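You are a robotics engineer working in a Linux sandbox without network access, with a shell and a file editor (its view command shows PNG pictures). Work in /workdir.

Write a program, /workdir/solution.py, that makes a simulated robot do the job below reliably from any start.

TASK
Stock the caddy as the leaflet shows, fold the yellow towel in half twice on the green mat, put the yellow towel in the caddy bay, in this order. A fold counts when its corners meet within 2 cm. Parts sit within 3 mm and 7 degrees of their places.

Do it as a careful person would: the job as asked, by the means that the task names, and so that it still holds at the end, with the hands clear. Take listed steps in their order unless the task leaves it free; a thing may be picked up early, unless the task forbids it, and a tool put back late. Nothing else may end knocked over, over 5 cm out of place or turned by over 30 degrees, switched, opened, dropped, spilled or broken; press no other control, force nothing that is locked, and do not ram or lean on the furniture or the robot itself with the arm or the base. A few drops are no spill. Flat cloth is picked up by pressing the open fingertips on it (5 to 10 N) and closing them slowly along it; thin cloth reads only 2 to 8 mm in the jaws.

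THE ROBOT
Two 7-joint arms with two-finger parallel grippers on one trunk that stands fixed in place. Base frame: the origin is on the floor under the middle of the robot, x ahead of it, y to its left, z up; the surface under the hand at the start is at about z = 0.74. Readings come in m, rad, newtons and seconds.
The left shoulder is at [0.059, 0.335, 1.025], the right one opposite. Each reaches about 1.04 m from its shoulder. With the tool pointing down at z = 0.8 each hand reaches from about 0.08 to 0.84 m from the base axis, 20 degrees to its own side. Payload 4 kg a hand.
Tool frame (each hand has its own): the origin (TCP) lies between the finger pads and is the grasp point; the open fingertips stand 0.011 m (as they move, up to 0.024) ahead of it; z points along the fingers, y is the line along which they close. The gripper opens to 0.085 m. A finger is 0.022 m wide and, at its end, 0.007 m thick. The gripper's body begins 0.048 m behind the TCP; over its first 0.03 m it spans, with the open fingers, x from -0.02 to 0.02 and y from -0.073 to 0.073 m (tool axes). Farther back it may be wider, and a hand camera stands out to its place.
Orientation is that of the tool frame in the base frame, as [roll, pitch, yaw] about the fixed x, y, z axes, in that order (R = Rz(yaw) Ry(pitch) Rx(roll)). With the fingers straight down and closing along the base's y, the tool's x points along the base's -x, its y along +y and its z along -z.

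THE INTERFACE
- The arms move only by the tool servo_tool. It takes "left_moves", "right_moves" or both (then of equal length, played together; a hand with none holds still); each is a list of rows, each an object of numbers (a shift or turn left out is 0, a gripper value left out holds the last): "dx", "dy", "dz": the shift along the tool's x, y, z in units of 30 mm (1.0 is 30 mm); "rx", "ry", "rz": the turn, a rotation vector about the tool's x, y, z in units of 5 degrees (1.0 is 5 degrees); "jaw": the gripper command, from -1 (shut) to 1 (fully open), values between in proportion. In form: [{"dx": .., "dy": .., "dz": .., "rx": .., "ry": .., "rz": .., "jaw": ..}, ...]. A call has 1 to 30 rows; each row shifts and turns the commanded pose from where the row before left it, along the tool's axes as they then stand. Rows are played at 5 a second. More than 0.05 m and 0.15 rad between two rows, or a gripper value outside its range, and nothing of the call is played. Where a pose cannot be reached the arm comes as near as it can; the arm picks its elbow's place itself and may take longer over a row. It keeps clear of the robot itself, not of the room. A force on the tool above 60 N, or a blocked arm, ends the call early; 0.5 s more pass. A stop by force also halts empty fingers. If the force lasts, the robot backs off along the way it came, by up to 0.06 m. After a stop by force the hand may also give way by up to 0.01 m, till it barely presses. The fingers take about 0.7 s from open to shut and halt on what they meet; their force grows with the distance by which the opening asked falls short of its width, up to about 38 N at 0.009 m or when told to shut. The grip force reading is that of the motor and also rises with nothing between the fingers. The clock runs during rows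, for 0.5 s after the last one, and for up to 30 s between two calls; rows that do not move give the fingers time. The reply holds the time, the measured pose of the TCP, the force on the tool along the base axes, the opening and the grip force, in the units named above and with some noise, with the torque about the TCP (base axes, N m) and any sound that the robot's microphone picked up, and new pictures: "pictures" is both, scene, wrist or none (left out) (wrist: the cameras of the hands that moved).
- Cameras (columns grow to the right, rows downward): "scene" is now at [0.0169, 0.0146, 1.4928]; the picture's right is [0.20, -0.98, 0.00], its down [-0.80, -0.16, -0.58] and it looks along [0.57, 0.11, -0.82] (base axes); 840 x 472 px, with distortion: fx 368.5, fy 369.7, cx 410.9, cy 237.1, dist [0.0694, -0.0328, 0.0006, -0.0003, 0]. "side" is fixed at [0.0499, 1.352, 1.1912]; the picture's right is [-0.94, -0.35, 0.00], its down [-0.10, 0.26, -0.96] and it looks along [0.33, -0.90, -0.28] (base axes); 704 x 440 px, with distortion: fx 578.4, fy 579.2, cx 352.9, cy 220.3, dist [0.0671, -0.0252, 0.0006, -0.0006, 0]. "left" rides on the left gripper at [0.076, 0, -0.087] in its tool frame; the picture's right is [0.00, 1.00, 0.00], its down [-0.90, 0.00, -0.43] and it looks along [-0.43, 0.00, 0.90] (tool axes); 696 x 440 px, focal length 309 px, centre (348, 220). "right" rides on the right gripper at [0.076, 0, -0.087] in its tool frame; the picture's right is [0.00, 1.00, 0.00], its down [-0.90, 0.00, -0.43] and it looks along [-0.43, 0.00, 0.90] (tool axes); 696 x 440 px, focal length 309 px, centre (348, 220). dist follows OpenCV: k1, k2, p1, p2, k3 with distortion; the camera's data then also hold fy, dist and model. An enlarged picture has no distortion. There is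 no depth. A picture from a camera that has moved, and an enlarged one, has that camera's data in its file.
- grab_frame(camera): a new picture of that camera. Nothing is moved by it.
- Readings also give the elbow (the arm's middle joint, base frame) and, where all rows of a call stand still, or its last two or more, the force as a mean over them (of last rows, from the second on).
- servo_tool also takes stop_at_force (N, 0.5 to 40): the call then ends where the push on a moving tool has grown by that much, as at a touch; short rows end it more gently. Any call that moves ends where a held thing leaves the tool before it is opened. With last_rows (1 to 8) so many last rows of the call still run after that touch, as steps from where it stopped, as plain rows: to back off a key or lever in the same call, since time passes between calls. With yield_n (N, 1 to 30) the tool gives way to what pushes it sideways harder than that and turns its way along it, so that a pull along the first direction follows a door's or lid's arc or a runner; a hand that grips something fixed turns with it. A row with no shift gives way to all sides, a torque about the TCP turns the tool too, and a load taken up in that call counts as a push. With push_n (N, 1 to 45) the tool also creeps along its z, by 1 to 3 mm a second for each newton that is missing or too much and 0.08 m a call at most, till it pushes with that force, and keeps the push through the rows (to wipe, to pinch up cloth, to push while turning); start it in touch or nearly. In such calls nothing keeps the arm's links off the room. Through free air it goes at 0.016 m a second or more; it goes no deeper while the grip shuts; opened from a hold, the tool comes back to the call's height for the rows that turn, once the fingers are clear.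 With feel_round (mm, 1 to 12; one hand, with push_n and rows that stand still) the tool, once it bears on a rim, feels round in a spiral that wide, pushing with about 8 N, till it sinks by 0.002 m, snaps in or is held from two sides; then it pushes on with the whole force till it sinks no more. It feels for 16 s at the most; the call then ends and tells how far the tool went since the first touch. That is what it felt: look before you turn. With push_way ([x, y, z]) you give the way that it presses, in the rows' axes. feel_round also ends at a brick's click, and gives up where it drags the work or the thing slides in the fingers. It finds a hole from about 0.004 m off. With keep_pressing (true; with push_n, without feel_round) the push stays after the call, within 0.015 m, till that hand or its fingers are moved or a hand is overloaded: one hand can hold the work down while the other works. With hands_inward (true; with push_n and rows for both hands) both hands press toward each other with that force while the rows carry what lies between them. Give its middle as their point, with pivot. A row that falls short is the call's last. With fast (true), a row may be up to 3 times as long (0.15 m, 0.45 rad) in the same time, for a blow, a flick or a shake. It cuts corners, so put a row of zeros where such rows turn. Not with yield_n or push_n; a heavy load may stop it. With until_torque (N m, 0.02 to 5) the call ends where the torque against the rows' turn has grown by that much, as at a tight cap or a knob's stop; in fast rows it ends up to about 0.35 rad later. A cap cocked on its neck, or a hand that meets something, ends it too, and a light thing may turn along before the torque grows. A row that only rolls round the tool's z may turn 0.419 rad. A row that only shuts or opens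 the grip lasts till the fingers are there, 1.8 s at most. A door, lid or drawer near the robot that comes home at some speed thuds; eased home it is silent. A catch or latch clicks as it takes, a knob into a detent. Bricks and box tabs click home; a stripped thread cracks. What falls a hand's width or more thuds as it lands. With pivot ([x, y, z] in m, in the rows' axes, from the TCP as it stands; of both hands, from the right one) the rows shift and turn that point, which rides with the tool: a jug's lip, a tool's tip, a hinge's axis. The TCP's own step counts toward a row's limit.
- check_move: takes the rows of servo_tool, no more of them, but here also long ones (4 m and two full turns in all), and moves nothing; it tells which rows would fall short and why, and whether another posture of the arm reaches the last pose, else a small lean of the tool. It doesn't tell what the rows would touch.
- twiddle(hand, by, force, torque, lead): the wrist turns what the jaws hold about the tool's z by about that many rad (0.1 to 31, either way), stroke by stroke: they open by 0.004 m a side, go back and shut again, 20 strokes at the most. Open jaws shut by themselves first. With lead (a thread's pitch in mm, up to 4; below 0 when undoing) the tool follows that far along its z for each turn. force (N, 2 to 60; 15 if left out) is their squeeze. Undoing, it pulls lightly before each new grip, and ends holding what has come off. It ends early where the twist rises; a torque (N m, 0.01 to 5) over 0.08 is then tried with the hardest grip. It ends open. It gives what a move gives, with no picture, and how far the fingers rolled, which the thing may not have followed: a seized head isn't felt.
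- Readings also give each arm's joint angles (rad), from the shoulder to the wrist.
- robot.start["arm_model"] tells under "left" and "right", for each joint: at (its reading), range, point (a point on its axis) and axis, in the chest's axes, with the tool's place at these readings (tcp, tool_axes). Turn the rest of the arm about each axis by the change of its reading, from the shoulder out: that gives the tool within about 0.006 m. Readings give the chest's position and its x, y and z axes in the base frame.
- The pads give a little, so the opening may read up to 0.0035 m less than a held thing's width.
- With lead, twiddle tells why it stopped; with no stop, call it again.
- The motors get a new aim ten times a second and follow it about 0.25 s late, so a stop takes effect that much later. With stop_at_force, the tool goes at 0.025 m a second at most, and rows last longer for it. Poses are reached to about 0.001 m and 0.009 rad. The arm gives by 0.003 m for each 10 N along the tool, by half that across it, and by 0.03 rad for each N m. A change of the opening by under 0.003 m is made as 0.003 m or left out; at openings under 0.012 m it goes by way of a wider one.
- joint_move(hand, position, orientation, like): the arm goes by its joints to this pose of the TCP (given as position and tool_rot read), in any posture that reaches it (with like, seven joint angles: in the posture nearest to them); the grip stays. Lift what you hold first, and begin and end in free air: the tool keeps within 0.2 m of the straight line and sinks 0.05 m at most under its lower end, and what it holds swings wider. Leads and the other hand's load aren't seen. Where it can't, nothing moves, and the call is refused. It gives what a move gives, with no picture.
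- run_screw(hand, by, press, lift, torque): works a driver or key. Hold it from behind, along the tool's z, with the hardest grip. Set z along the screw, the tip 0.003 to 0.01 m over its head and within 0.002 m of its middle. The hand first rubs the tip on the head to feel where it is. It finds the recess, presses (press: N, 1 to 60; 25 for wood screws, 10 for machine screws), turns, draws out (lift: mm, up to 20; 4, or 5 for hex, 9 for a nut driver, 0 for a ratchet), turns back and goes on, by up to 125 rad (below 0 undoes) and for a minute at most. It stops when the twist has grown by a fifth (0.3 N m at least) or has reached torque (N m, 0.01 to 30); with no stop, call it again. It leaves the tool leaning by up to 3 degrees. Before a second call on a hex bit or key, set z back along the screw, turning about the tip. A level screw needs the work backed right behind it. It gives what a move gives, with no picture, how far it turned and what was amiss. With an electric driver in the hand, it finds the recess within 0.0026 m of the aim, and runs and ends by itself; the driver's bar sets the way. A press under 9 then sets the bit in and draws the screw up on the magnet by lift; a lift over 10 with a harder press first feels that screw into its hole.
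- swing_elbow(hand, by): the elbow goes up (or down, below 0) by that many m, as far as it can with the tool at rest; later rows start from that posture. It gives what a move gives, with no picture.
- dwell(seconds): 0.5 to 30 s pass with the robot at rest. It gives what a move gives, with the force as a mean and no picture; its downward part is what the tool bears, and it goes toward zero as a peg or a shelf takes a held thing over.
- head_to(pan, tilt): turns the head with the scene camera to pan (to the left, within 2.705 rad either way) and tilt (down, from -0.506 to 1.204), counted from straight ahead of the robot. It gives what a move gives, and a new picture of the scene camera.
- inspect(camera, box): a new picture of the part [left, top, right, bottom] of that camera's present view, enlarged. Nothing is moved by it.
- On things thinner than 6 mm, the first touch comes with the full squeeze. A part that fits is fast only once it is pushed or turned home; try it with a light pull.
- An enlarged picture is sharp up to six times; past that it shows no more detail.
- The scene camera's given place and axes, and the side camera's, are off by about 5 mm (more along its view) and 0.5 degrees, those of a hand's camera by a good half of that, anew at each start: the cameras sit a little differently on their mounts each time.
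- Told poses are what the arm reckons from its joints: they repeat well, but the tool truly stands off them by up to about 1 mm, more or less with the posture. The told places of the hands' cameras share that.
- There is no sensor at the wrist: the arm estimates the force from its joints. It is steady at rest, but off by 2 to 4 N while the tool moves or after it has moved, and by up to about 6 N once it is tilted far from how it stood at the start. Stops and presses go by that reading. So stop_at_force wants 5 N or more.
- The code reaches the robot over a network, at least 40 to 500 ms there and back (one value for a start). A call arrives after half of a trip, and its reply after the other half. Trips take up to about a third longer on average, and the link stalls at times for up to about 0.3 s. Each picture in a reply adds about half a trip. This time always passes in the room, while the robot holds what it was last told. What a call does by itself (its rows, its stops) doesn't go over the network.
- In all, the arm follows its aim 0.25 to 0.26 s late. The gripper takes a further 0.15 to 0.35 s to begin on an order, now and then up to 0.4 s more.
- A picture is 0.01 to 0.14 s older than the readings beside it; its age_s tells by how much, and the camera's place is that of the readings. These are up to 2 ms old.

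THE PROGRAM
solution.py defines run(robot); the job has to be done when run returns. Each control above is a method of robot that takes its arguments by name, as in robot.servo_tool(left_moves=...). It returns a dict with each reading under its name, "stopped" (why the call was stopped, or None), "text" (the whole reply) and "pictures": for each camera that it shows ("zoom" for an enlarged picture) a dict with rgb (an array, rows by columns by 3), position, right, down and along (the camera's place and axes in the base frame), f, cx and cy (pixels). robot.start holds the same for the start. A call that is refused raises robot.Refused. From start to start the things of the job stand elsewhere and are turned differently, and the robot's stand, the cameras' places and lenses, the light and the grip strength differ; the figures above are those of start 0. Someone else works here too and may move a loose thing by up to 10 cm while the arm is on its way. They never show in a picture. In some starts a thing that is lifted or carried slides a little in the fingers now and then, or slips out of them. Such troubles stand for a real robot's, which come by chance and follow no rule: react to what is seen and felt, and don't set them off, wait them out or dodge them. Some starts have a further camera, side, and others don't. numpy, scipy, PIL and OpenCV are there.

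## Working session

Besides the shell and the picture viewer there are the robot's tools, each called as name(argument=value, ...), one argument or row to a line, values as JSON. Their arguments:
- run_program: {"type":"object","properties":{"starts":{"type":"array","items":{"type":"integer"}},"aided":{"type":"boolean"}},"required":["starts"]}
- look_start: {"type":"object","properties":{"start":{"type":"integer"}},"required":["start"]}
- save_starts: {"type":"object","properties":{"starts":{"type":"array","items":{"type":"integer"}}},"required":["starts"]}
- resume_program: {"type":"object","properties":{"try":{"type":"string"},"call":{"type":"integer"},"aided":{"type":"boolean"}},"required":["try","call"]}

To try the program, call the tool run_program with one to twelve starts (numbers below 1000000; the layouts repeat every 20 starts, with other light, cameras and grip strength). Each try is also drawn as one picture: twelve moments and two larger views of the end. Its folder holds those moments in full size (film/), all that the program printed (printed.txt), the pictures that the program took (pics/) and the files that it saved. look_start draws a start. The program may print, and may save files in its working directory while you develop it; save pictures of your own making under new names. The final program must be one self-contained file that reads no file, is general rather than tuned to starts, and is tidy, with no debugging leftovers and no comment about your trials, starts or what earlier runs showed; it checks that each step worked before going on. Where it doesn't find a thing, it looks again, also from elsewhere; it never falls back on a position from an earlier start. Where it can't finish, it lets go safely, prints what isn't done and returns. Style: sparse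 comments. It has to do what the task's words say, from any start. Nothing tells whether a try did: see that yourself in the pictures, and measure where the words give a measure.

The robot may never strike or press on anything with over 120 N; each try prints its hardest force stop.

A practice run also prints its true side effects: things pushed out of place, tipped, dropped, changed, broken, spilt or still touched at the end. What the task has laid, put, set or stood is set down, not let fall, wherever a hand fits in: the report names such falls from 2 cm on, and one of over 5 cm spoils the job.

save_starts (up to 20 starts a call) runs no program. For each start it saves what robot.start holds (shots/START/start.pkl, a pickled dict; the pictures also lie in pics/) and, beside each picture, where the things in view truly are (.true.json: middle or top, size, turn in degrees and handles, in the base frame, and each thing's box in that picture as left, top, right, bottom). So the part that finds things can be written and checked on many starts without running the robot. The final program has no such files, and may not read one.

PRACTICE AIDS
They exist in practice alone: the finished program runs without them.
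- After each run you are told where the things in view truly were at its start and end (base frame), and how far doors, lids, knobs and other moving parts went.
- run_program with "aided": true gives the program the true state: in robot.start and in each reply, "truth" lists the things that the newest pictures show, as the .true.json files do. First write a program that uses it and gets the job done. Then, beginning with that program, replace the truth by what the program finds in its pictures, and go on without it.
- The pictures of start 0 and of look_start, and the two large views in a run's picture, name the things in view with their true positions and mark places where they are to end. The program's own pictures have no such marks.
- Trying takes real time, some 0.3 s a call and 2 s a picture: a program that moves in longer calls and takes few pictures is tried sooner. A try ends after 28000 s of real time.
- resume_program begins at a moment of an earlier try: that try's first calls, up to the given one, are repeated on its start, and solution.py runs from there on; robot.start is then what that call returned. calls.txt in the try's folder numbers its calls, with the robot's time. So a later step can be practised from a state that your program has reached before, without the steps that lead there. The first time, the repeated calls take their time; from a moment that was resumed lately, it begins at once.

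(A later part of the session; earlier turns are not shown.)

```bash
cd /workdir && cat src/cloth.py && cat exp/dbg.py && cat exp/q3.py exp/r2.py exp/r3.py && cat mk2.sh mk3.sh var.sh sm.sh
```

```text
MAT_HALF = np.array([0.22, 0.21])
SIDES = (0.298, 0.326)
AREA = 0.295 * 0.32


def left_of(v):
    return np.array([-v[1], v[0]])


def find_mat(view):
    """The middle of the green mat, and how well it matches."""
    plan = Plan((0.55, 0.2), 0.55, 0.004, MAT)
    rg, _, light = chroma(view.sample(plan.points), 0.6)
    green = np.clip((0.1 - rg) / 0.08, 0, 1) * (light > 15)
    offset = np.abs(Plan((0, 0), 0.26, plan.step, 0).points[..., :2]) - MAT_HALF
    inner, outer = ((offset.max(-1) // 0.03 == k).astype(np.float32) for k in (-1, 0))
    score = cv2.filter2D(green, -1, inner / inner.sum() - outer / outer.sum(), borderType=cv2.BORDER_CONSTANT)
    return plan.points.reshape(-1, 3)[score.argmax(), :2], float(score.max())


class Cloth:
    """The towel's outline on a level plan, anticlockwise in steps of 2 mm; within masks what may belong to it."""

    def __init__(self, view, mat, plan, within=True):
        self.plan = plan
        around = Plan(mat, 0.19, 0.004, MAT)
        rg, gb, light = chroma(view.sample(around.points), 0.5)
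        green = (light > 15) & (rg < np.percentile(rg[light > 15], 10) + 0.06)
        mat_rg, mat_gb = np.median(rg[green]), np.median(gb[green])
        rg, gb, self.light = chroma(view.sample(plan.points))
        rg, gb = rg - mat_rg, gb - mat_gb
        on_mat = (np.abs(plan.points[..., :2] - mat) < MAT_HALF - 0.015).all(-1)
        yellow = (gb > 0.42) & (rg > 0.12) & (rg < 0.65) | on_mat & (rg > 0.18) & (gb > 0.15)
        self.mask = ndimage.binary_fill_holes(largest(closed(opened(yellow & within, 2), 2)))
        self.area = self.mask.sum() * plan.step ** 2
        self.found = self.area > 0.0006
        if not self.found:
            return
        self.depth = ndimage.distance_transform_edt(self.mask) * plan.step
        rim = ndimage.gaussian_filter1d(plan.xy(outline(self.mask)), 1.5, axis=0, mode="wrap")
        if np.sum(rim[:, 0] * np.roll(rim[:, 1], -1) - rim[:, 1] * np.roll(rim[:, 0], -1)) < 0:
            rim = rim[::-1]
        run = np.r_[0, np.cumsum(np.linalg.norm(np.diff(rim, axis=0), axis=1))]
        self.rim = np.c_[tuple(np.interp(np.arange(0, run[-1], 0.002), run, c) for c in rim.T)]
        self.centre = plan.points[self.mask][:, :2].mean(0)

    def inside(self, xy):
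        c = self.plan.cell(xy)
        return ndimage.map_coordinates(self.depth, [c[..., 1], c[..., 0]], order=1)

    def bend(self, k):
        """The left turn of the outline at each point, between chords of k points."""
        a, b = self.rim - np.roll(self.rim, k, 0), np.roll(self.rim, -k, 0) - self.rim
        return np.arctan2(a[:, 0] * b[:, 1] - a[:, 1] * b[:, 0], (a * b).sum(1))

    def tips(self):
        """Points that stick out: index on the outline, and how much each is like a free corner."""
        near, mid, far = self.bend(6), self.bend(14), self.bend(30)
        both = near + mid
        peaks = np.flatnonzero((both == ndimage.maximum_filter1d(both, 21, mode="wrap")) & (both > 0.7))
        odd = ((near - 1.4) ** 2 + (mid - 1.5) ** 2 + (far - 1.55) ** 2) / 0.35 ** 2
        return [(i, float(np.exp(-odd[i] / 2))) for i in peaks]

    def inward(self, i):
        n = len(self.rim)
        return left_of(unit(self.rim[(i + 14) % n] - self.rim[i - 14]))

    def stray(self, i, j):
        """How far the outline from i on to j strays from a straight line."""
        part = np.roll(self.rim, -i, 0)[:(j - i) % len(self.rim) + 1]
        return float(np.abs((part - part[0]) @ left_of(unit(part[-1] - part[0]))).max())

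    def farthest(self, way, near=None, reach=1.0):
        """The point of the outline that lies farthest this way, within reach of near; None if there is none."""
        rim = self.rim[np.linalg.norm(self.rim - (self.centre if near is None else near), axis=1) < reach] if self.found else []
        return rim[np.argmax(rim @ way)] if len(rim) else None

    def edge_before(self, xy, inward):
        """Where a fingertip that slides inward through xy first meets the cloth."""
        along, aside = (self.rim - xy) @ inward, (self.rim - xy) @ left_of(inward)
        lane = (np.abs(aside) < 0.011) & (along > -0.04) & (along < 0.02)
        return xy + inward * (along[lane].min() if lane.any() else -0.008)

    def foothold(self, corner, closing, w):
        """The point nearest to the corner at which both fingertips rest on cloth."""
        grid = corner + np.mgrid[-0.07:0.07:0.002, -0.07:0.07:0.002].reshape(2, -1).T
        tips = np.array([s * (w / 2 + 0.003) * closing + t * left_of(closing) for s in (-1, 1) for t in (-0.007, 0.007)])
        lack = np.maximum(0.003 - self.inside(grid[:, None] + tips), 0).sum(1)
        return grid[np.argmin(np.linalg.norm(grid - corner, axis=1) + 12 * lack)]

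    def legs(self, i):
        """Where the straight stretches of the outline on both sides of point i end."""
        n = len(self.rim)
        reach = [max(k for k in range(5, min(155, n // 2), 5) if k == 5 or self.stray(*(i, (i + s * k) % n)[::s]) < 0.007) for s in (1, -1)]
        return (i + reach[0]) % n, (i - reach[1]) % n

    def quad(self):
        """The corners, anticlockwise, of the four straight lines along the middle parts of the outline's sides."""
        angle = np.radians(cv2.minAreaRect(self.rim.astype(np.float32))[2])
        ends = [np.argmax(self.rim @ heading(angle + np.pi / 4 + k * np.pi / 2)) for k in range(4)]
        lines = []
        for i, j in zip(np.roll(ends, 1), ends):
            n = max((j - i) % len(self.rim), 5)
            vx, vy, x, y = cv2.fitLine(np.roll(self.rim, -i, 0)[n // 8:n - n // 8].astype(np.float32), cv2.DIST_L1, 0, 1e-4, 1e-4).ravel()
            lines.append(np.cross((x, y, 1), (x + vx, y + vy, 1)))
        corners = np.cross(lines, np.roll(lines, -1, 0))
        return corners[:, :2] / (corners[:, 2:] + 1e-12)

    def flaws(self):
        """How far the outline stays short of each of these corners, and how far it strays from the lines at most."""
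        quad = self.quad()
        stray = max(abs(cv2.pointPolygonTest(quad.astype(np.float32), tuple(map(float, p)), True)) for p in self.rim)
        return np.linalg.norm(self.rim - quad[:, None], axis=-1).min(1), stray

    def reach(self, xy, way, lanes):
        """How far the cloth reaches this way from xy, as the median over lanes given by their shifts from xy."""
        found = []
        for shift in lanes:
            d = self.rim - xy - shift
            found += [(d @ way)[np.abs(d @ left_of(way)) < 0.002].max(initial=-1)]
        return float(np.median(found))

    def box(self):
        """The sides of the smallest rectangle round it, short one first."""
        return np.sort(cv2.minAreaRect(self.rim.astype(np.float32))[1])


def log(*a):
    import re
    with open("log.txt", "a") as f:
        print(re.sub(r"np.float64\(([^)]*)\)", r"\1", " ".join(map(str, a))).split("; the commanded")[0], file=f)


def thing(b, name):
    for t in b.state.get("truth", []):
        if t["name"] == name:
            return t


def towel(b):
    return thing(b, "yellow towel")


def mm(v):
    return np.round(np.asarray(v, float) * 1000).astype(int).tolist()


def show(b, tag="", hands=HANDS):
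    s = b.state
    log(tag, "t", s["clock"], (s.get("stopped") or "")[:70])
    for h in hands:
        y, l = yaw_lean(b.rot(h))
        log("   ", h, mm(s[h + "_position"]), "yaw %.0f lean %.0f" % (np.degrees(y), np.degrees(norm(l))), "F", s[h + "_force"], "w", s[h + "_gripper_width"], "g", s[h + "_grasp_force"])
    t = towel(b)
    if t:
        log("    towel", mm(t["own_corners"]), t["lies_open"], t["top_z"])


def snap(b, name, reply, cam):
    cv2.imwrite(name + ".jpg", reply["pictures"][cam]["rgb"][:, :, ::-1])


STARTS = {0: [0.508, 0.193, 1.005], 1: [0.45, 0.095, 1.029], 2: [0.453, 0.084, 1.061], 3: [0.452, 0.084, 1.046], 4: [0.527, 0.132, 0.983], 5: [0.376, 0.025, 1.019], 6: [0.446, 0.108, 1.071], 7: [0.416, 0.197, 1.076], 8: [0.447, 0.108, 1.051], 9: [0.376, 0.011, 0.992], 10: [0.437, 0.143, 1.067], 11: [0.449, 0.097, 1.047], 12: [0.454, 0.074, 1.091], 13: [0.52, 0.159, 1.017], 14: [0.455, 0.068, 1.055], 15: [0.451, 0.093, 1.083], 16: [0.514, 0.176, 1.03], 17: [0.505, 0.2, 1.036], 18: [0.375, 0.033, 1.035], 19: [0.449, 0.097, 1.035]}


def which(robot):
    return min(STARTS, key=lambda k: norm(np.subtract(STARTS[k], robot.start["left_position"])))


def drawing(name, v, c, marks=()):
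    im = v.sample(c.plan.points)[:, :, ::-1].copy()
    for p in marks:
        cv2.circle(im, tuple(map(int, c.plan.cell(p))), 5, (255, 0, 0), 2)
    im = im[::-1, ::-1].copy()
    n = c.plan.n - 1
    for i, q in c.tips():
        p = (n - c.plan.cell(c.rim[i])).astype(int)
        cv2.circle(im, tuple(map(int, p)), 3, (0, 0, 255), 1)
        cv2.putText(im, '%d' % (q * 100), (int(p[0]) + 4, int(p[1])), 0, 0.45, (255, 255, 255), 1)
    im = im[50:-50, 50:-50].copy()
    cv2.putText(im, '%.2f' % (c.area / .09), (320, 16), 0, 0.6, (255, 255, 255), 2)
    cv2.imwrite(name + ".jpg", im)


_note = Body.note


def note(self, reply):
    for line in reply.get("text", "").split("\n"):
        if not line.startswith(("clock", "left_", "right_", "chest", "head", "left joints", "right joints", "taken")) and "times; it has" not in line and "stops so far" not in line and line:
            log("      >", reply.get("clock"), line[:260])
    return _note(self, reply)


Body.note = note


def report(b):
    ts = b.state.get("truth", [])
    c = thing(b, "tractor caddy")
    if c:
        pose = np.r_[c["centre"][:2], np.radians(c["yaw"] + 90)]
        for t in ts:
            if "foot_top_z" in t and t is not c:
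                d = local(pose, np.array(t["centre"][:2])) - HOLES[:, :2]
                i = np.argmin(np.linalg.norm(d, axis=1))
                log("TRUE", t["name"][:12], i, mm(d[i]), t["foot_top_z"][0], t["tilt"], t["yaw"] if "spark" in t["name"] else "")


ROUNDS = 11


def nearest_corner(b, p):
    t = towel(b)
    if not t:
        return None
    d = np.array(t["own_corners"])[:, :len(p)] - p
    i = int(np.argmin(np.linalg.norm(d, axis=1)))
    return i, mm(d[i])


def hanging(b):
    b.note(b.robot.grab_frame(camera="scene"))
    t = towel(b)
    if t:
        log("   hanging", mm(np.array(t["own_corners"]) - [0, 0, MAT]))


def aims(b, grips):
    t = towel(b)
    if t:
        c = np.array(t["own_corners"])[:, :2]
        log("   aims", {h: [(mm((p - g.xy - g.w / 2 * g.closing) @ g.closing), mm((p - g.xy) @ left_of(g.closing))) for p in c] for h, g in grips.items()}, [(round(g.yaw, 2), g.side) for g in grips.values()])


def gaps(b, tag, way, side, fresh=False):
    if fresh:
        b.note(b.robot.grab_frame(camera="scene"))
    t = towel(b)
    if not t:
        return log("   gaps", tag, "no truth")
    c = np.array(t["own_corners"])
    d = np.linalg.norm(c[:, None] - c, axis=-1)
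    q = np.c_[c[:, :2] @ way, c[:, :2] @ side, c[:, 2] - MAT]
    if d.max() < 0.1:
        o = np.argsort(q[:, 2])
        log("   gaps", tag, "max", mm(d.max()), [(int(i), mm(q[i] - q[o[0]] * [1, 1, 0])) for i in o])
    else:
        pairs = min((((0, 1), (2, 3)), ((0, 3), (1, 2))), key=lambda p: d[p[0]] + d[p[1]])
        pairs = [sorted(p, key=lambda i: q[i, 2]) for p in sorted(pairs, key=lambda p: -q[p[0], 1])]
        log("   gaps", tag, [((int(i), int(j)), mm(q[j] - q[i])) for i, j in pairs])


def zoom(b, h, name, box=(98, 60, 598, 380)):
    r = b.note(b.robot.inspect(camera=h, box=list(box)))
    cv2.imwrite(name + ".jpg", r["pictures"]["zoom"]["rgb"][:, :, ::-1])


def corner_zoom(b, cloth, name=None):
    import pickle
    px = b.view.project(at(cloth.farthest(unit((-1, 1))) + (0.015, -0.015), MAT + 0.005))
    box = [int(px[0] - 58), int(px[1] - 37), int(px[0] + 58), int(px[1] + 37)]
    r = b.note(b.robot.inspect(camera="left", box=box))
    v = View(r["pictures"]["zoom"]).corrected(b.mount["left"])
    name = name or "cz%02d" % b.round
    pickle.dump((r["pictures"]["zoom"], b.mount["left"], towel(b) and towel(b)["own_corners"]), open(name + ".pkl", "wb"))
    cv2.imwrite(name + ".jpg", v.rgb[:, :, ::-1])


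def state(b, tag, cloth=None):
    """Per true corner: where it is, how far it is drawn in from the outline's ideal corner, and its height."""
    cloth = cloth or b.survey_towel()
    t = towel(b)
    quad, (short, stray) = cloth.quad(), cloth.flaws()
    out = []
    for k in np.argsort([wrap(bearing(q - cloth.centre)) for q in quad]):
        q = quad[k]
        name = "nf"[int(q[0] > cloth.centre[0])] + "rl"[int(q[1] > cloth.centre[1])]
        if t:
            c = np.array(t["own_corners"])
            i = np.argmin(np.linalg.norm(c[:, :2] - q, axis=1))
            out.append("%s%d r%d z%d s%d" % (name, i, mm(norm(c[i, :2] - q)), mm(c[i, 2] - MAT), mm(min(short[k], 1))))
    log("  *", tag, "%.2f" % (cloth.area / AREA), mm(cloth.box()), "stray", mm(stray), " | ".join(out))
    return cloth


def corner_pics(b, tag, cloth):
    ims = []
    for q in sorted(cloth.quad(), key=lambda q: wrap(bearing(q - cloth.centre))):
        px = b.view.project(at(q + 0.02 * unit(cloth.centre - q), MAT))
        x, y = int(np.clip(px[0], 60, 630)), int(np.clip(px[1], 40, 400))
        ims.append(cv2.resize(b.robot.inspect(camera="left", box=[x - 58, y - 37, x + 58, y + 37])["pictures"]["zoom"]["rgb"][:, :, ::-1], (420, 268), interpolation=cv2.INTER_AREA))
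    cv2.imwrite(tag + ".jpg", np.hstack(ims))


def lane(b, cloth, k, out_k, along):
    """Corner k of the quad by bearing; stroke along x (0) or y (1), this far from the corner."""
    q = sorted(cloth.quad(), key=lambda q: wrap(bearing(q - cloth.centre)))
    a, n = q[k], q[[3, 2, 1, 0][k] if out_k == 0 else [1, 0, 3, 2][k]]
    side = unit(n - a)
    out = left_of(side) * np.sign(left_of(side) @ (a - cloth.centre))
    xy = a + along * side - 0.06 * out
    xy = xy + out * cloth.reach(xy, out, np.outer(np.linspace(-0.004, 0.004, 3), side))
    g = min(Grip(xy + 0.026 * out, -out, 0.082).ways("left", b.posts()), key=lambda g: g.cost)
    b.iron({"left": g}, V["lift"], V["force"])


def run(robot):
    b = resumed(robot)
    cloth = state(b, "start")
    for n, l in enumerate(V["lanes"]):
        lane(b, cloth, *l)
        b.rise(["left"])
        cloth = state(b, "lane %s" % (l,))
        drawing("it%02d" % n, b.view, cloth)
    corner_pics(b, "c00", cloth)


def run(robot):
    b = Folder(robot)
    view = View(robot.start["pictures"]["scene"])
    b.find_caddy()
    guess = b.caddy
    for h in HANDS:
        b.calibrate(h)
    b.mat = find_mat(view)[0] + (b.caddy - guess)[:2]
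    log("cal", [b.mount[h].round(5).tolist() for h in HANDS], b.caddy.round(4).tolist(), b.mat.round(4).tolist())
    b.stocked = list(range(8))
    try:
        b.fold()
    except Unfinished as e:
        log("UNFINISHED", e)
    bay = at(placed(b.caddy, BAY), FLOOR)
    b.park("right")
    b.fly("left", *eye_pose("left", bay, outward("left", bay) + np.pi, 0.2, 0.0), MAX_OPEN)
    cv2.imwrite("it99.jpg", b.look("left").sample(Plan(bay, 0.19, 0.001, 0.75).points)[::-1, ::-1, ::-1])
    gaps(b, "end", X, Y)


class Job(Stocker, Folder):
    pass


def run(robot):
    b = Job(robot)
    view = View(robot.start["pictures"]["scene"])
    b.find_caddy()
    guess = b.caddy
    for h in HANDS:
        b.calibrate(h)
    b.mat = find_mat(view)[0] + (b.caddy - guess)[:2]
    log("cal", [b.mount[h].round(5).tolist() for h in HANDS], b.caddy.round(4).tolist(), b.mat.round(4).tolist())
    try:
        b.stock()
        b.park("right")
        b.note(robot.grab_frame(camera="scene"))
        report(b)
        b.fold()
    except Unfinished as e:
        log("UNFINISHED", e)
    bay = at(placed(b.caddy, BAY), FLOOR)
    b.park("right")
    b.fly("left", *eye_pose("left", bay, outward("left", bay) + np.pi, 0.2, 0.0), MAX_OPEN)
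    cv2.imwrite("it99.jpg", b.look("left").sample(Plan(bay, 0.19, 0.001, 0.75).points)[::-1, ::-1, ::-1])
    gaps(b, "end", X, Y)
cd /workdir; ./mk.sh src/base.py src/see.py src/caddy.py src/parts.py src/cloth.py src/shop.py src/towel.py exp/dbg.py "$@"
#!/bin/sh
# mk3.sh RUN exp.py
L=$(grep "^cal" runs/$1/log.txt | head -1 | sed -e 's/^cal //' -e 's/\] \[/], [/g')
{ echo; echo; echo "CAL = ($L)"; cat exp/res.py "$2"; } > tmp/_x.py && ./mk2.sh tmp/_x.py
#!/bin/sh
# var.sh RUN exp.py "dict"
{ echo; echo; echo "V = dict($3)"; cat "$2"; } > tmp/_v.py && ./mk3.sh $1 tmp/_v.py
#!/bin/bash
# sm.sh RUN : one line per round
for d in $(ls -d runs/$1_start* | sort -t t -k3 -n); do echo "## ${d##*start}"; grep -E "^===|pinched|LOST|UNFIN|NO TIP|NOT|gaps (rolled|fold2|bay)" $d/log.txt | sed -e 's/^=== \([0-9]*\) [0-9.]* folds \([0-9]\) area/@\1 f\2/; s/ [0-9.]* \[\[.*//; s/ *pinched / /; s/0\.00\([0-9]\)/\1./g; s/, /,/g; s/   gaps / /; s/box //; s/short //; s/stray //' | tr '\n' ' ' | sed 's/@/\n/g' | sed -e '/^$/d' | cut -c1-${2:-170}; done
```

```bash
cd /workdir && sed -n 95,235p src/towel.py
```

```text
        self.measure()
        self.yaws = {h: yaw_lean(job.rot(h))[0] - self.angle for h in HANDS}

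    def measure(self):
        left, right = (self.job.fingertips(h)[:2] for h in HANDS)
        self.middle, self.length, self.angle = (left + right) / 2, norm(left - right), bearing(left - right)

    def poses(self, xy, height, angle, length):
        for apart in np.arange(0, 0.6, 0.05):
            poses = {h: posture(h, xy + s * length / 2 * heading(angle), height, self.yaws[h] + angle, self.posts, -s * apart * heading(angle))
                     for h, s in zip(HANDS, (1, -1))}
            if gap_between(*(hand_balls(*poses[h], 0.02) for h in HANDS)) > 0.02:
                break
        return poses

    def go(self, *stops, angle=None, length=None, speed=0.12, strict=True, **options):
        """Through these stops, each a middle and a height over the mat; the angle and the length change on the way to the first."""
        self.measure()
        angle, length = self.angle + (0 if angle is None else wrap(angle - self.angle)), length or self.length
        now = np.r_[self.middle, self.job.fingertips("left")[2] - MAT, self.angle, self.length]
        steps = []
        for xy, height in stops:
            goal = np.r_[xy, height, angle, length]
            n = int(max(norm((goal - now)[:3]) / 0.1, abs((goal - now)[3]) / 0.3)) + 1
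            steps += [self.poses(q[:2], *q[2:]) for q in np.linspace(now, goal, n + 1)[1:]]
            now = goal
        self.job.go({h: [s[h] for s in steps] for h in HANDS}, speed, **options)
        self.measure()
        short = not options and max(norm(self.job.pos(h) - steps[-1][h][0]) for h in HANDS) > 0.01
        if strict and (short or not all(map(self.job.holds_cloth, HANDS))):
            log("LOST", short, [self.job.width(h) for h in HANDS])
            raise Lost

    def lay(self, end, way, drop, drag, low):
        """Draws the cloth, which hangs by drop, down along way until the fingertips are at end; its tail is dragged by about drag."""
        start = end - (drop + drag) * way
        self.go((start, drop + 0.008), (start + (0.04 + drag) * way, drop - 0.02 - 0.7 * drag), (end - 0.03 * way, low + 0.022), (end, low), speed=0.08)


class Spreader(Bench):
    """Gets the towel to lie flat on the mat."""

    def fingertips(self, hand):
        return self.pos(hand) + SHUT_TIP * self.rot(hand)[:, 2]

    def holds_cloth(self, hand):
        return self.jaw[hand] < -0.99 and self.width(hand) > 0.0003

    def survey_towel(self):
        way = heading(outward("left", self.mat))
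        aside = np.array([min(self.mat[0], 0.45), self.mat[1] - 0.45, 1.05])
        self.go({"left": [(at(self.mat - 0.12 * way, 1.12), down(bearing(-way), 0.42 * way), MAX_OPEN)],
                 "right": [(aside, down(outward("right", aside) + np.pi), 0.04)]}, speed=0.24)
        self.view = self.look("left")
        return Cloth(self.view, self.mat, Plan(self.mat, 0.36, 0.0015, MAT + 0.003))

    def close_look(self, hand, xy, half):
        return Cloth(self.look(hand), self.mat, Plan(xy, half, 0.001, MAT + 0.002))

    def hover(self, grips, w=None):
        poses = {h: grip.pose() for h, grip in grips.items()}
        high = {h: at(p[:2] + 0.03 * (len(grips) - 1) * np.sign(SHOULDER[h][1]) * Y, 0.95) for h, (p, R) in poses.items()}
        self.go({h: [(high[h], reaching(h, high[h], *yaw_lean(R)), w or grips[h].w), (p + 0.07 * UP, R)] for h, (p, R) in poses.items()}, speed=0.22)
        if max(norm(self.pos(h) - p - 0.07 * UP) for h, (p, R) in poses.items()) > 0.006:
            log("NOT THERE")
            raise Lost

    def gather(self, grips):
        """Presses the fingertips on the cloth and draws it up into a ridge between them."""
        poses = {h: grip.pose() for h, grip in grips.items()}
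        if self.go({h: [(p + 0.03 * UP, R), (p + 0.007 * UP,)] for h, (p, R) in poses.items()}, speed=0.1)["stopped"]:
            raise Lost
        rows = {}
        for h, grip in grips.items():
            widths = np.linspace(grip.w, 0.014, 6)
            slide = bool(grip.tilt) * np.sign(poses[h][1][:2, 1] @ grip.closing) * (widths[0] - widths[1]) / 2 / 0.03
            rows[h] = [{"jaw": self.jaw[h]}] * 4 + [{"dy": slide, "jaw": 2 * w / MAX_OPEN - 1} for w in widths[1:]]
        self.play(rows, push_n=5)
        log("   down", [round(1000 * (self.fingertips(h)[2] - MAT), 1) for h in grips], [round(self.force(h)[2], 1) for h in grips], [grips[h].side for h in grips])

    def nip(self, grips, least=0.0):
        self.go({h: [(self.pos(h) + z / 1000 * UP, None, 0.0) for z in (1, 1.5, 2, 2.5, 3, 3.5, 4, 6, 12, 20, 28)] for h in grips})
        self.check_hold(grips, least)

    def check_hold(self, grips, least=0.0):
        log("   pinched", [self.width(h) for h in grips])
        if not all(map(self.holds_cloth, grips)) or self.width("left") < least:
            self.go({h: [(self.pos(h) - 0.02 * UP,)] for h in grips}, speed=0.1)
            self.let_go({h: -grip.closing for h, grip in grips.items()}, 0.02, 0.03)
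            raise Lost

    def pinch(self, grips):
        self.gather(grips)
        self.nip(grips)

    def pinch_tips(self, grips):
        self.hover(grips)
        for h, grip in grips.items():
            close = self.close_look(h, grip.tip, 0.1)
            found = [xy for xy in (close.farthest(-grip.inward, grip.tip, reach) for reach in (0.02, 0.05)) if xy is not None]
            if not found:
                log("NO TIP")
                self.let_go_at.append(grip.tip)
                raise Lost
            grip.xy = foot(close, grip, found[0])
        self.pinch(grips)

    def rise(self, hands):
        self.go({h: [self.leaning(h, at(self.pos(h)[:2] + k * np.sign(SHOULDER[h][1]) * Y, max(self.pos(h)[2], z))) for k, z in ((0, 0.88), (0.03, 0.96))] for h in hands})

    def let_go(self, ways, w, sweep, rise=True):
        """Opens toward each hand's way and strokes on along it, so that the pinched ridge lies down flat."""
        start = {h: self.pos(h) for h in ways}
        self.go({h: [(start[h] + at(way * w * k / 4, 0), None, w * k / 2) for k in (1, 2)] + [(None,)] * 2 for h, way in ways.items()})
        self.go({h: [self.leaning(h, start[h] + at(way * (w / 2 + k * sweep), z)) for k, z in ((1, 0), (1.3, 0.05))] for h, way in ways.items()}, speed=0.06)
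        self.let_go_at = [p[:2] for p in start.values()]
        if rise:
            self.rise(ways)

    def shake_out(self, cloth, on_top):
        """Hangs the towel from one outlying point and draws it down across the mat, which leaves a corner at its tail."""
        tips = sorted(cloth.tips(), key=lambda t: -0.05 * t[1] - norm(cloth.rim[t[0]] - cloth.centre) - self.dice.normal(0, 0.01))
        posts = self.posts()
        for i, _ in tips:
            grips = tip_grips(cloth, i, cloth.inward(i), 1.2, on_top, "left", posts)
            if grips:
                break
        else:
            raise Unfinished("the towel is out of reach")
        grip = min(grips, key=lambda g: g.cost)
        drawing("it%02d" % self.round, self.view, cloth, [grip.tip])
        self.pinch_tips({"left": grip})
        way, start = unit((0.6, 0.8)), self.mat - 0.15
        stops = ((start, 0.46), (start, 0.42), (start + 0.36 * way, 0.07), (start + 0.42 * way, 0.01))
        path = [posture("left", xy, height, bearing(way) + np.pi / 2, posts) for xy, height in stops]
        self.go({"left": [posture("left", self.fingertips("left"), height, grip.yaw, posts) for height in (0.15, 0.36)] + path[:1]})
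        self.go({"left": path[1:]}, speed=0.12)
        self.let_go({"left": way}, 0.03, 0.02)

    def choose_pair(self, cloth):
        """Grips at two points that likely lie on one edge of the towel, and whether these are its corners."""
```

```bash
cd /workdir && cat src/see.py src/caddy.py src/parts.py
```

```text
class Plan:
    """A level grid of points round a centre; rows run along x and columns along y."""

    def __init__(self, centre, half, step, z):
        self.n = 2 * int(half / step) + 1
        self.step, self.z = step, z
        self.origin = np.asarray(centre[:2], float) - step * (self.n // 2)
        i, j = np.mgrid[:self.n, :self.n]
        self.points = np.dstack([self.origin[0] + step * i, self.origin[1] + step * j, np.full(i.shape, z)])

    def xy(self, cols_rows):
        return self.origin + self.step * np.asarray(cols_rows, float)[..., ::-1]

    def cell(self, xy):
        return ((np.asarray(xy, float)[..., :2] - self.origin) / self.step)[..., ::-1]

    def fill(self, polygon):
        mask = np.zeros((self.n, self.n), np.uint8)
        cv2.fillPoly(mask, [np.round(16 * self.cell(polygon)).astype(np.int32)], 1, shift=4)
        return mask > 0


def disc(r):
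    return cv2.getStructuringElement(cv2.MORPH_ELLIPSE, (2 * r + 1, 2 * r + 1))


def opened(mask, r):
    return cv2.morphologyEx(mask.astype(np.uint8), cv2.MORPH_OPEN, disc(r)) > 0


def closed(mask, r):
    return cv2.morphologyEx(mask.astype(np.uint8), cv2.MORPH_CLOSE, disc(r)) > 0


def grown(mask, r):
    return (cv2.dilate if r > 0 else cv2.erode)(mask.astype(np.uint8), disc(abs(r))) > 0


def largest(mask):
    labels, n = ndimage.label(mask)
    return labels == 1 + np.argmax(np.bincount(labels.ravel())[1:]) if n else mask


def outline(mask):
    contours = cv2.findContours(mask.astype(np.uint8), cv2.RETR_EXTERNAL, cv2.CHAIN_APPROX_NONE)[0]
    return max(contours, key=len)[:, 0].astype(float)


def chroma(rgb, blur=1.0):
    """Log ratios red over green and green over blue, and the brightness."""
    f = cv2.GaussianBlur(rgb.astype(np.float32), (0, 0), blur) + 4
    return np.log(f[..., 0] / f[..., 1]), np.log(f[..., 1] / f[..., 2]), f.mean(-1)


TABLE, MAT, FLOOR, BLOCK = 0.74, 0.742, 0.744, 0.770
BORE_TOP = BLOCK - 0.003
HOLES = np.array([[127.0, 82.3, 18.4], [127.0, 23.1, 18.4], [127.0, -38.0, 21.4], [127.0, -90.2, 6.9],
                  [65.7, 78.4, 16.4], [65.7, 20.3, 13.8], [65.7, -32.0, 7.3], [65.7, -82.1, 7.3]]) / 1000
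BAY, BLOCK_MIDDLE, CADDY_HALF = np.array([-0.056, 0.0]), np.array([0.096, 0.0]), np.array([0.158, 0.111])


def placed(pose, points):
    """Points of a frame with this x, y and turn."""
    return np.asarray(points, float) @ turn(UP, pose[2])[:2, :2].T + pose[:2]


def local(pose, xy):
    return (xy - pose[:2]) @ turn(UP, pose[2])[:2, :2]


def ring(n):
    return heading(np.arange(n) * 2 * np.pi / n).T


def caddy_guess(view):
    """The caddy's pose from its red bay and dark holes, and how well they match."""
    plan = Plan((0.55, -0.1), 0.5, 0.004, 0.76)
    rg, gb, light = chroma(view.sample(plan.points), 0.6)
    red = np.clip((rg - gb - 0.2) / 0.3, 0, 1) * (light > 15)
    model = Plan((0, 0), 0.22, plan.step, 0)
    best = (-1.0,)
    for angle in np.radians(np.arange(-40, 41, 4)):
        box = lambda x0, x1, y: model.fill(placed([0, 0, angle], [(x0, -y), (x1, -y), (x1, y), (x0, y)])).astype(np.float32)
        bay, rest = box(-0.152, 0.03, 0.105), box(-0.18, 0.15, 0.135) - box(-0.158, 0.04, 0.111)
        score = cv2.filter2D(red, -1, bay / bay.sum() - rest / rest.sum(), borderType=cv2.BORDER_CONSTANT)
        best = max(best, (float(score.max()), *plan.points.reshape(-1, 3)[score.argmax(), :2], angle))
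    return np.array(best[1:]), best[0]


def bore(view, light, centre, radius, reach=0.003):
    """The middle of the dark bore near this place, and the share of its rim that was seen."""
    dirs, steps = ring(48), np.arange(-reach - 0.001, reach + 0.00101, 0.0002)
    xy = centre + dirs[:, None] * (radius + steps)[:, None]
    rise = ndimage.gaussian_filter1d(view.sample(np.dstack([xy, np.full(xy.shape[:2], BORE_TOP)]), light), 2.5, order=1)[:, 5:-5]
    edge, strength = steps[5:-5][rise.argmax(1)], rise.max(1)
    weight = clear = np.clip(strength / 0.012, 0, 1) ** 2
    design = np.c_[dirs, np.ones(len(dirs))]
    for scale in (0.002, 0.001, 0.0006, 0.0005):
        fit = np.linalg.solve(design.T * weight @ design + np.diag([0.01, 0.01, 1.0]), design.T * weight @ edge)
        weight = clear / (1 + ((edge - design @ fit) / scale) ** 4)
    return centre + fit[:2], float(weight.mean())


def find_holes(view, pose, empty, reach=0.015, sway=0.0):
    """The middles of those empty holes that show clearly, by their numbers."""
    light = np.log(view.rgb[..., :2].astype(np.float32).mean(-1) + 8)
    plan = Plan(placed(pose, BLOCK_MIDDLE), 0.13 + reach, 0.001, BORE_TOP)
    level = cv2.GaussianBlur(view.sample(plan.points, light), (0, 0), 1.2)
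    slopes = [np.tanh(s / 0.04) for s in np.gradient(level)]
    model, dirs, best = Plan((0, 0), 0.125, plan.step, 0), ring(60), (-1e9,)
    for angle in pose[2] + np.arange(-sway, sway + 0.001, 0.025):
        kernels = np.zeros((2, model.n, model.n), np.float32)
        for x, y, r in HOLES[empty]:
            cols, rows = np.round(model.cell(placed([0, 0, angle], (x, y) - BLOCK_MIDDLE) + r * dirs)).astype(int).T
            kernels[:, rows, cols] = dirs.T
        score = sum(cv2.filter2D(s, -1, k) for s, k in zip(slopes, kernels))[130:-130, 130:-130]
        best = max(best, (float(score.max()), *plan.points[130:-130, 130:-130].reshape(-1, 3)[score.argmax(), :2], angle))
    found = {}
    for i in empty:
        centre = placed(np.array(best[1:]), HOLES[i, :2] - BLOCK_MIDDLE)
        for span in (0.004, 0.002):
            centre, seen = bore(view, light, centre, HOLES[i, 2], span)
        if seen > 0.6:
            found[i] = centre
    return found


def fitted(pose, found):
    """The caddy's pose through the holes that were found; with few of them it keeps its turn."""
    holes, seen = HOLES[list(found), :2], np.array(list(found.values()))
    misfit = lambda q: np.r_[(placed(q, holes) - seen).ravel(), 0.012 * (q[2] - pose[2])]
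    return least_squares(misfit, pose, loss="soft_l1", f_scale=0.001).x


def mount_error(views, pose):
    """How a hand's camera really sits, as a shift and a turn in its own axes, from several views of the holes."""
    seen = []
    for view in views:
        found = find_holes(view, pose, range(len(HOLES)), 0.025, 0.08)
        if len(found) >= 4:
            seen.append((view, list(found), view.project([at(xy, BORE_TOP) for xy in found.values()])))
    if len(seen) < 3:
        return None

    def misfit(q):
        parts = [(v.corrected(q[:6]).project(np.c_[placed(q[6:], HOLES[i, :2]), np.full(len(i), BORE_TOP)]) - px).ravel() for v, i, px in seen]
        return np.concatenate(parts + [1.5 * q[:6] / [0.002, 0.002, 0.004, 0.003, 0.003, 0.003]])

    q = least_squares(misfit, np.r_[np.zeros(6), pose], x_scale=0.001, loss="soft_l1", f_scale=1.5).x
    return q[:6], q[6:]


# Colours as log(R/G), log(G/B) and log brightness, each less that of the table's wood, and the spread of the brightness.
BLACK, WHITE, CHROME, STEEL = (-0.14, -0.33, -0.75, 0.35), (-0.19, -0.35, 0.25, 0.3), (0.04, -0.08, -0.45, 0.35), (-0.12, -0.28, 0.1, 0.6)
BLUE, NAVY, YELLOW, RED = (-0.62, -0.9, -0.5, 0.4), (-0.15, -0.55, -0.6, 0.4), (0.02, 1.05, -0.05, 0.4), (0.7, 0.25, -0.75, 0.4)
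GREEN, LABEL, HOLLOW = (-0.8, 0.15, -0.42, 0.4), (-0.25, -0.08, -0.2, 0.4), (0.0, -0.1, -1.4, 0.35)


class Kind:
    """A round part: the height of its foot and of the grip, and its profile from the foot up as height, radius (mm) and colour."""

    def __init__(self, name, foot, grip, *profile):
        self.name, self.foot, self.grip = name, foot, grip
        self.z, self.r = (np.array([p[k] for p in profile]) / 1000 for k in (0, 1))
        self.colours = [p[2] for p in profile[1:]]
        self.height, self.radius = self.z.max(), self.r.max()
        self.held = 2 * self.radius_at(grip - 0.003)
        self.freed = max(self.held, 2 * self.r[self.z > grip].max()) + 0.01

    def radius_at(self, z):
        return np.interp(z, self.z, self.r, left=0, right=0)

    def shows(self, points, slope):
        """Which of its points are not hidden by the part itself, seen from x at this slope."""
        s = np.arange(0.001, 0.14, 0.002)
        ray = points[:, None] + s[:, None] * [np.cos(slope), 0, np.sin(slope)]
        return (np.hypot(ray[..., 0], ray[..., 1]) > self.radius_at(ray[..., 2]) - 0.0003).all(1)

    @functools.cache
    def looks(self, slope):
        """Points of the skin with their colours, and of the edges with their normals, as seen from x at this slope."""
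        skin, edges = [], []
        for z0, z1, r0, r1, colour in zip(self.z, self.z[1:], self.r, self.r[1:], self.colours):
            if colour:
                for d in ring(8):
                    facing = unit([d[0] * (z1 - z0), d[1] * (z1 - z0), r0 - r1]) @ [np.cos(slope), 0, np.sin(slope)]
                    skin.append((*d * (r0 + r1) / 2, (z0 + z1) / 2, *colour, facing - 0.15))
            edges += [(0, s * self.radius_at(z), z, 0, s, 0) for z in np.arange(z0 + 0.003, z1, 0.006 / max(np.cos(slope), 0.1)) for s in (-1, 1)]
            edges += [(*d * r0, z0, *d, 0) for d in ring(6 + 2 * int(r0 / 0.0025))]
        skin, edges = np.array(skin), np.array(edges)
        return skin[self.shows(skin[:, :3], slope) & (skin[:, 7] > 0)], edges[self.shows(edges[:, :3], slope)]


OIL = Kind("oil bottle", TABLE, 0.062, (0, 18), (22, 18, NAVY), (63, 18, NAVY), (70, 18, BLUE), (85, 10, BLUE), (85, 12.7, None), (98, 12.7, BLACK), (98, 0, BLACK))
STABILIZER = Kind("stabilizer bottle", TABLE, 0.072, (0, 21), (25, 21, YELLOW), (75, 21, None), (81, 21, YELLOW), (98, 10, YELLOW), (98, 12.7, None),
                  (112, 12.5, BLACK), (112, 0, BLACK))
JAR = Kind("grease jar", TABLE, 0.056, (0, 16), (16, 16, STEEL), (46, 16, LABEL), (46, 17, None), (57.5, 16.7, GREEN), (58, 0, GREEN))
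SOCKET = Kind("plug socket", TABLE, 0.058, (0, 13.5), (59, 13.5, CHROME), (63, 11.3, None), (63, 4.7, STEEL), (63, 1.5, HOLLOW), (63, 0, HOLLOW))
GAUGE = Kind("tire gauge", FLOOR, 0.086, (25, 6), (60, 6, RED), (97, 6, RED), (110, 8, CHROME), (117, 9, CHROME), (127, 5, None), (127, 0, STEEL))
PLUG = Kind("spark plug", FLOOR, 0.072, (28, 11), (40, 11, None), (46, 7, None), (62, 6, WHITE), (77, 6, WHITE), (78, 3, WHITE), (86, 3, None), (86, 0, STEEL))
LEAFLET = (OIL, OIL, STABILIZER, GAUGE, JAR, SOCKET, PLUG, PLUG)


class PartsView:
    """A hand camera's picture, made ready for matching the parts' looks."""

    def __init__(self, view, wood_at, opening=MAX_OPEN):
        self.view = view
        rg, gb, light = chroma(view.rgb, 0.7)
        colour = np.dstack([rg, gb, np.log(light)])
        rows, cols = np.indices(light.shape)
        self.free = ((rows < 255) | (rows < 390) & (np.abs(cols - 348) < 1200 * opening)).astype(np.float32)
        table = Plan(wood_at, 0.16, 0.005, TABLE).points
        wood = view.sample(table, colour)[view.sample(table, self.free) > 0.9]
        wood = wood[(np.abs(wood[:, :2] - (0.33, 0.42)) < 0.2).all(1)]
        colour -= np.median(wood, 0) if len(wood) > 50 else (0.33, 0.42, 4.8)
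        colour[..., :2] *= np.clip((colour[..., 2:] + 1.8) / 0.7, 0, 1)
        self.image = np.dstack([np.maximum(colour, -1.4), self.free])

    def match(self, kind, xy, slack):
        """For a part standing at each xy: how well its colours and its edges show, and how much of it is in view."""
        toward = self.view.pos[:2] - xy
        far = np.linalg.norm(toward, axis=1)
        slopes = np.round(np.arctan2(self.view.pos[2] - kind.foot - 0.8 * kind.height, far), 1)
        u = (toward + 1e-9) / (far[:, None] + 1e-9)
        out = np.zeros((3, len(xy)))
        for slope in np.unique(slopes[slopes > 0.3]):
            i = np.flatnonzero(slopes == slope)

            def sample(p):
                level = xy[i, None] + u[i, None] * p[:, :1] + u[i, None, ::-1] * [-1, 1] * p[:, 1:2]
                return self.view.sample(np.dstack([level, np.tile(kind.foot + p[:, 2], (len(i), 1))]), self.image)

            skin, edges = kind.looks(slope)
            seen = sample(skin)
            unlike = (((seen[..., :2] - skin[:, 3:5]) / 0.2) ** 2).sum(-1) + ((seen[..., 2] - skin[:, 5]) / skin[:, 6]) ** 2
            inner, outer = (sample(edges[:, :3] + s * slack * edges[:, 3:]) for s in (-1, 1))
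            step = np.tanh(np.linalg.norm((inner - outer)[..., :3], axis=-1) / 0.35) * (inner[..., 3] * outer[..., 3] > 0.99)
            weight = seen[..., 3] * skin[:, 7] / skin[:, 7].sum()
            out[:, i] = (weight * np.minimum(unlike, 10)).sum(1), step.mean(1), weight.sum(1)
        return out


def likeness(views, kind, xy, slack):
    unlike, edges, seen = sum(v.match(kind, xy, slack) for v in views)
    return np.exp(-(unlike + 2) / (seen + 0.2) / 2) * edges / (seen + 0.2)


def pinpoint(views, kind, xy):
    """Where the part near xy stands exactly, and how well it matches."""
    for half, step, slack in ((0.005, 0.001, 0.0015), (0.0015, 0.00025, 0.0008)):
        grid = Plan(xy, half, step, 0).points[..., :2]
        flat = grid.reshape(-1, 2)
        score = sum(v.match(kind, flat, slack)[1] for v in views) if step < 0.001 else likeness(views, kind, flat, slack)
        xy = flat[ndimage.gaussian_filter(score.reshape(grid.shape[:2]), 0.8, mode="nearest").argmax()]
    return xy, float(likeness(views, kind, xy[None], 0.0015)[0])


def find_parts(views, kinds, centre, caddy):
    """The likeliest places of these parts outside the caddy, as pairs of kind and place."""
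    plan = Plan(centre, 0.3, 0.0025, 0)
    xy = plan.points.reshape(-1, 3)[:, :2]
    keep = (np.abs(local(caddy, xy)) > CADDY_HALF + 0.005).any(1) & (np.abs(xy[:, 1] - centre[1]) < 0.2)
    peaks = []
    for kind in set(kinds):
        score = np.zeros((plan.n, plan.n))
        score.flat[keep] = likeness(views, kind, xy[keep], 0.002)
        peaks += [(score.flat[i], kind, xy[i]) for i in np.flatnonzero((score == ndimage.maximum_filter(score, 15)) & (score > 0.08))]
    found = []
    for _, kind, xy in sorted(peaks, key=lambda p: -p[0]):
        if sum(k is kind for k, _ in found) < kinds.count(kind) and all(norm(xy - q) > kind.radius + k.radius - 0.003 for k, q in found):
            found.append((kind, pinpoint(views, kind, xy)[0]))
    return found
```

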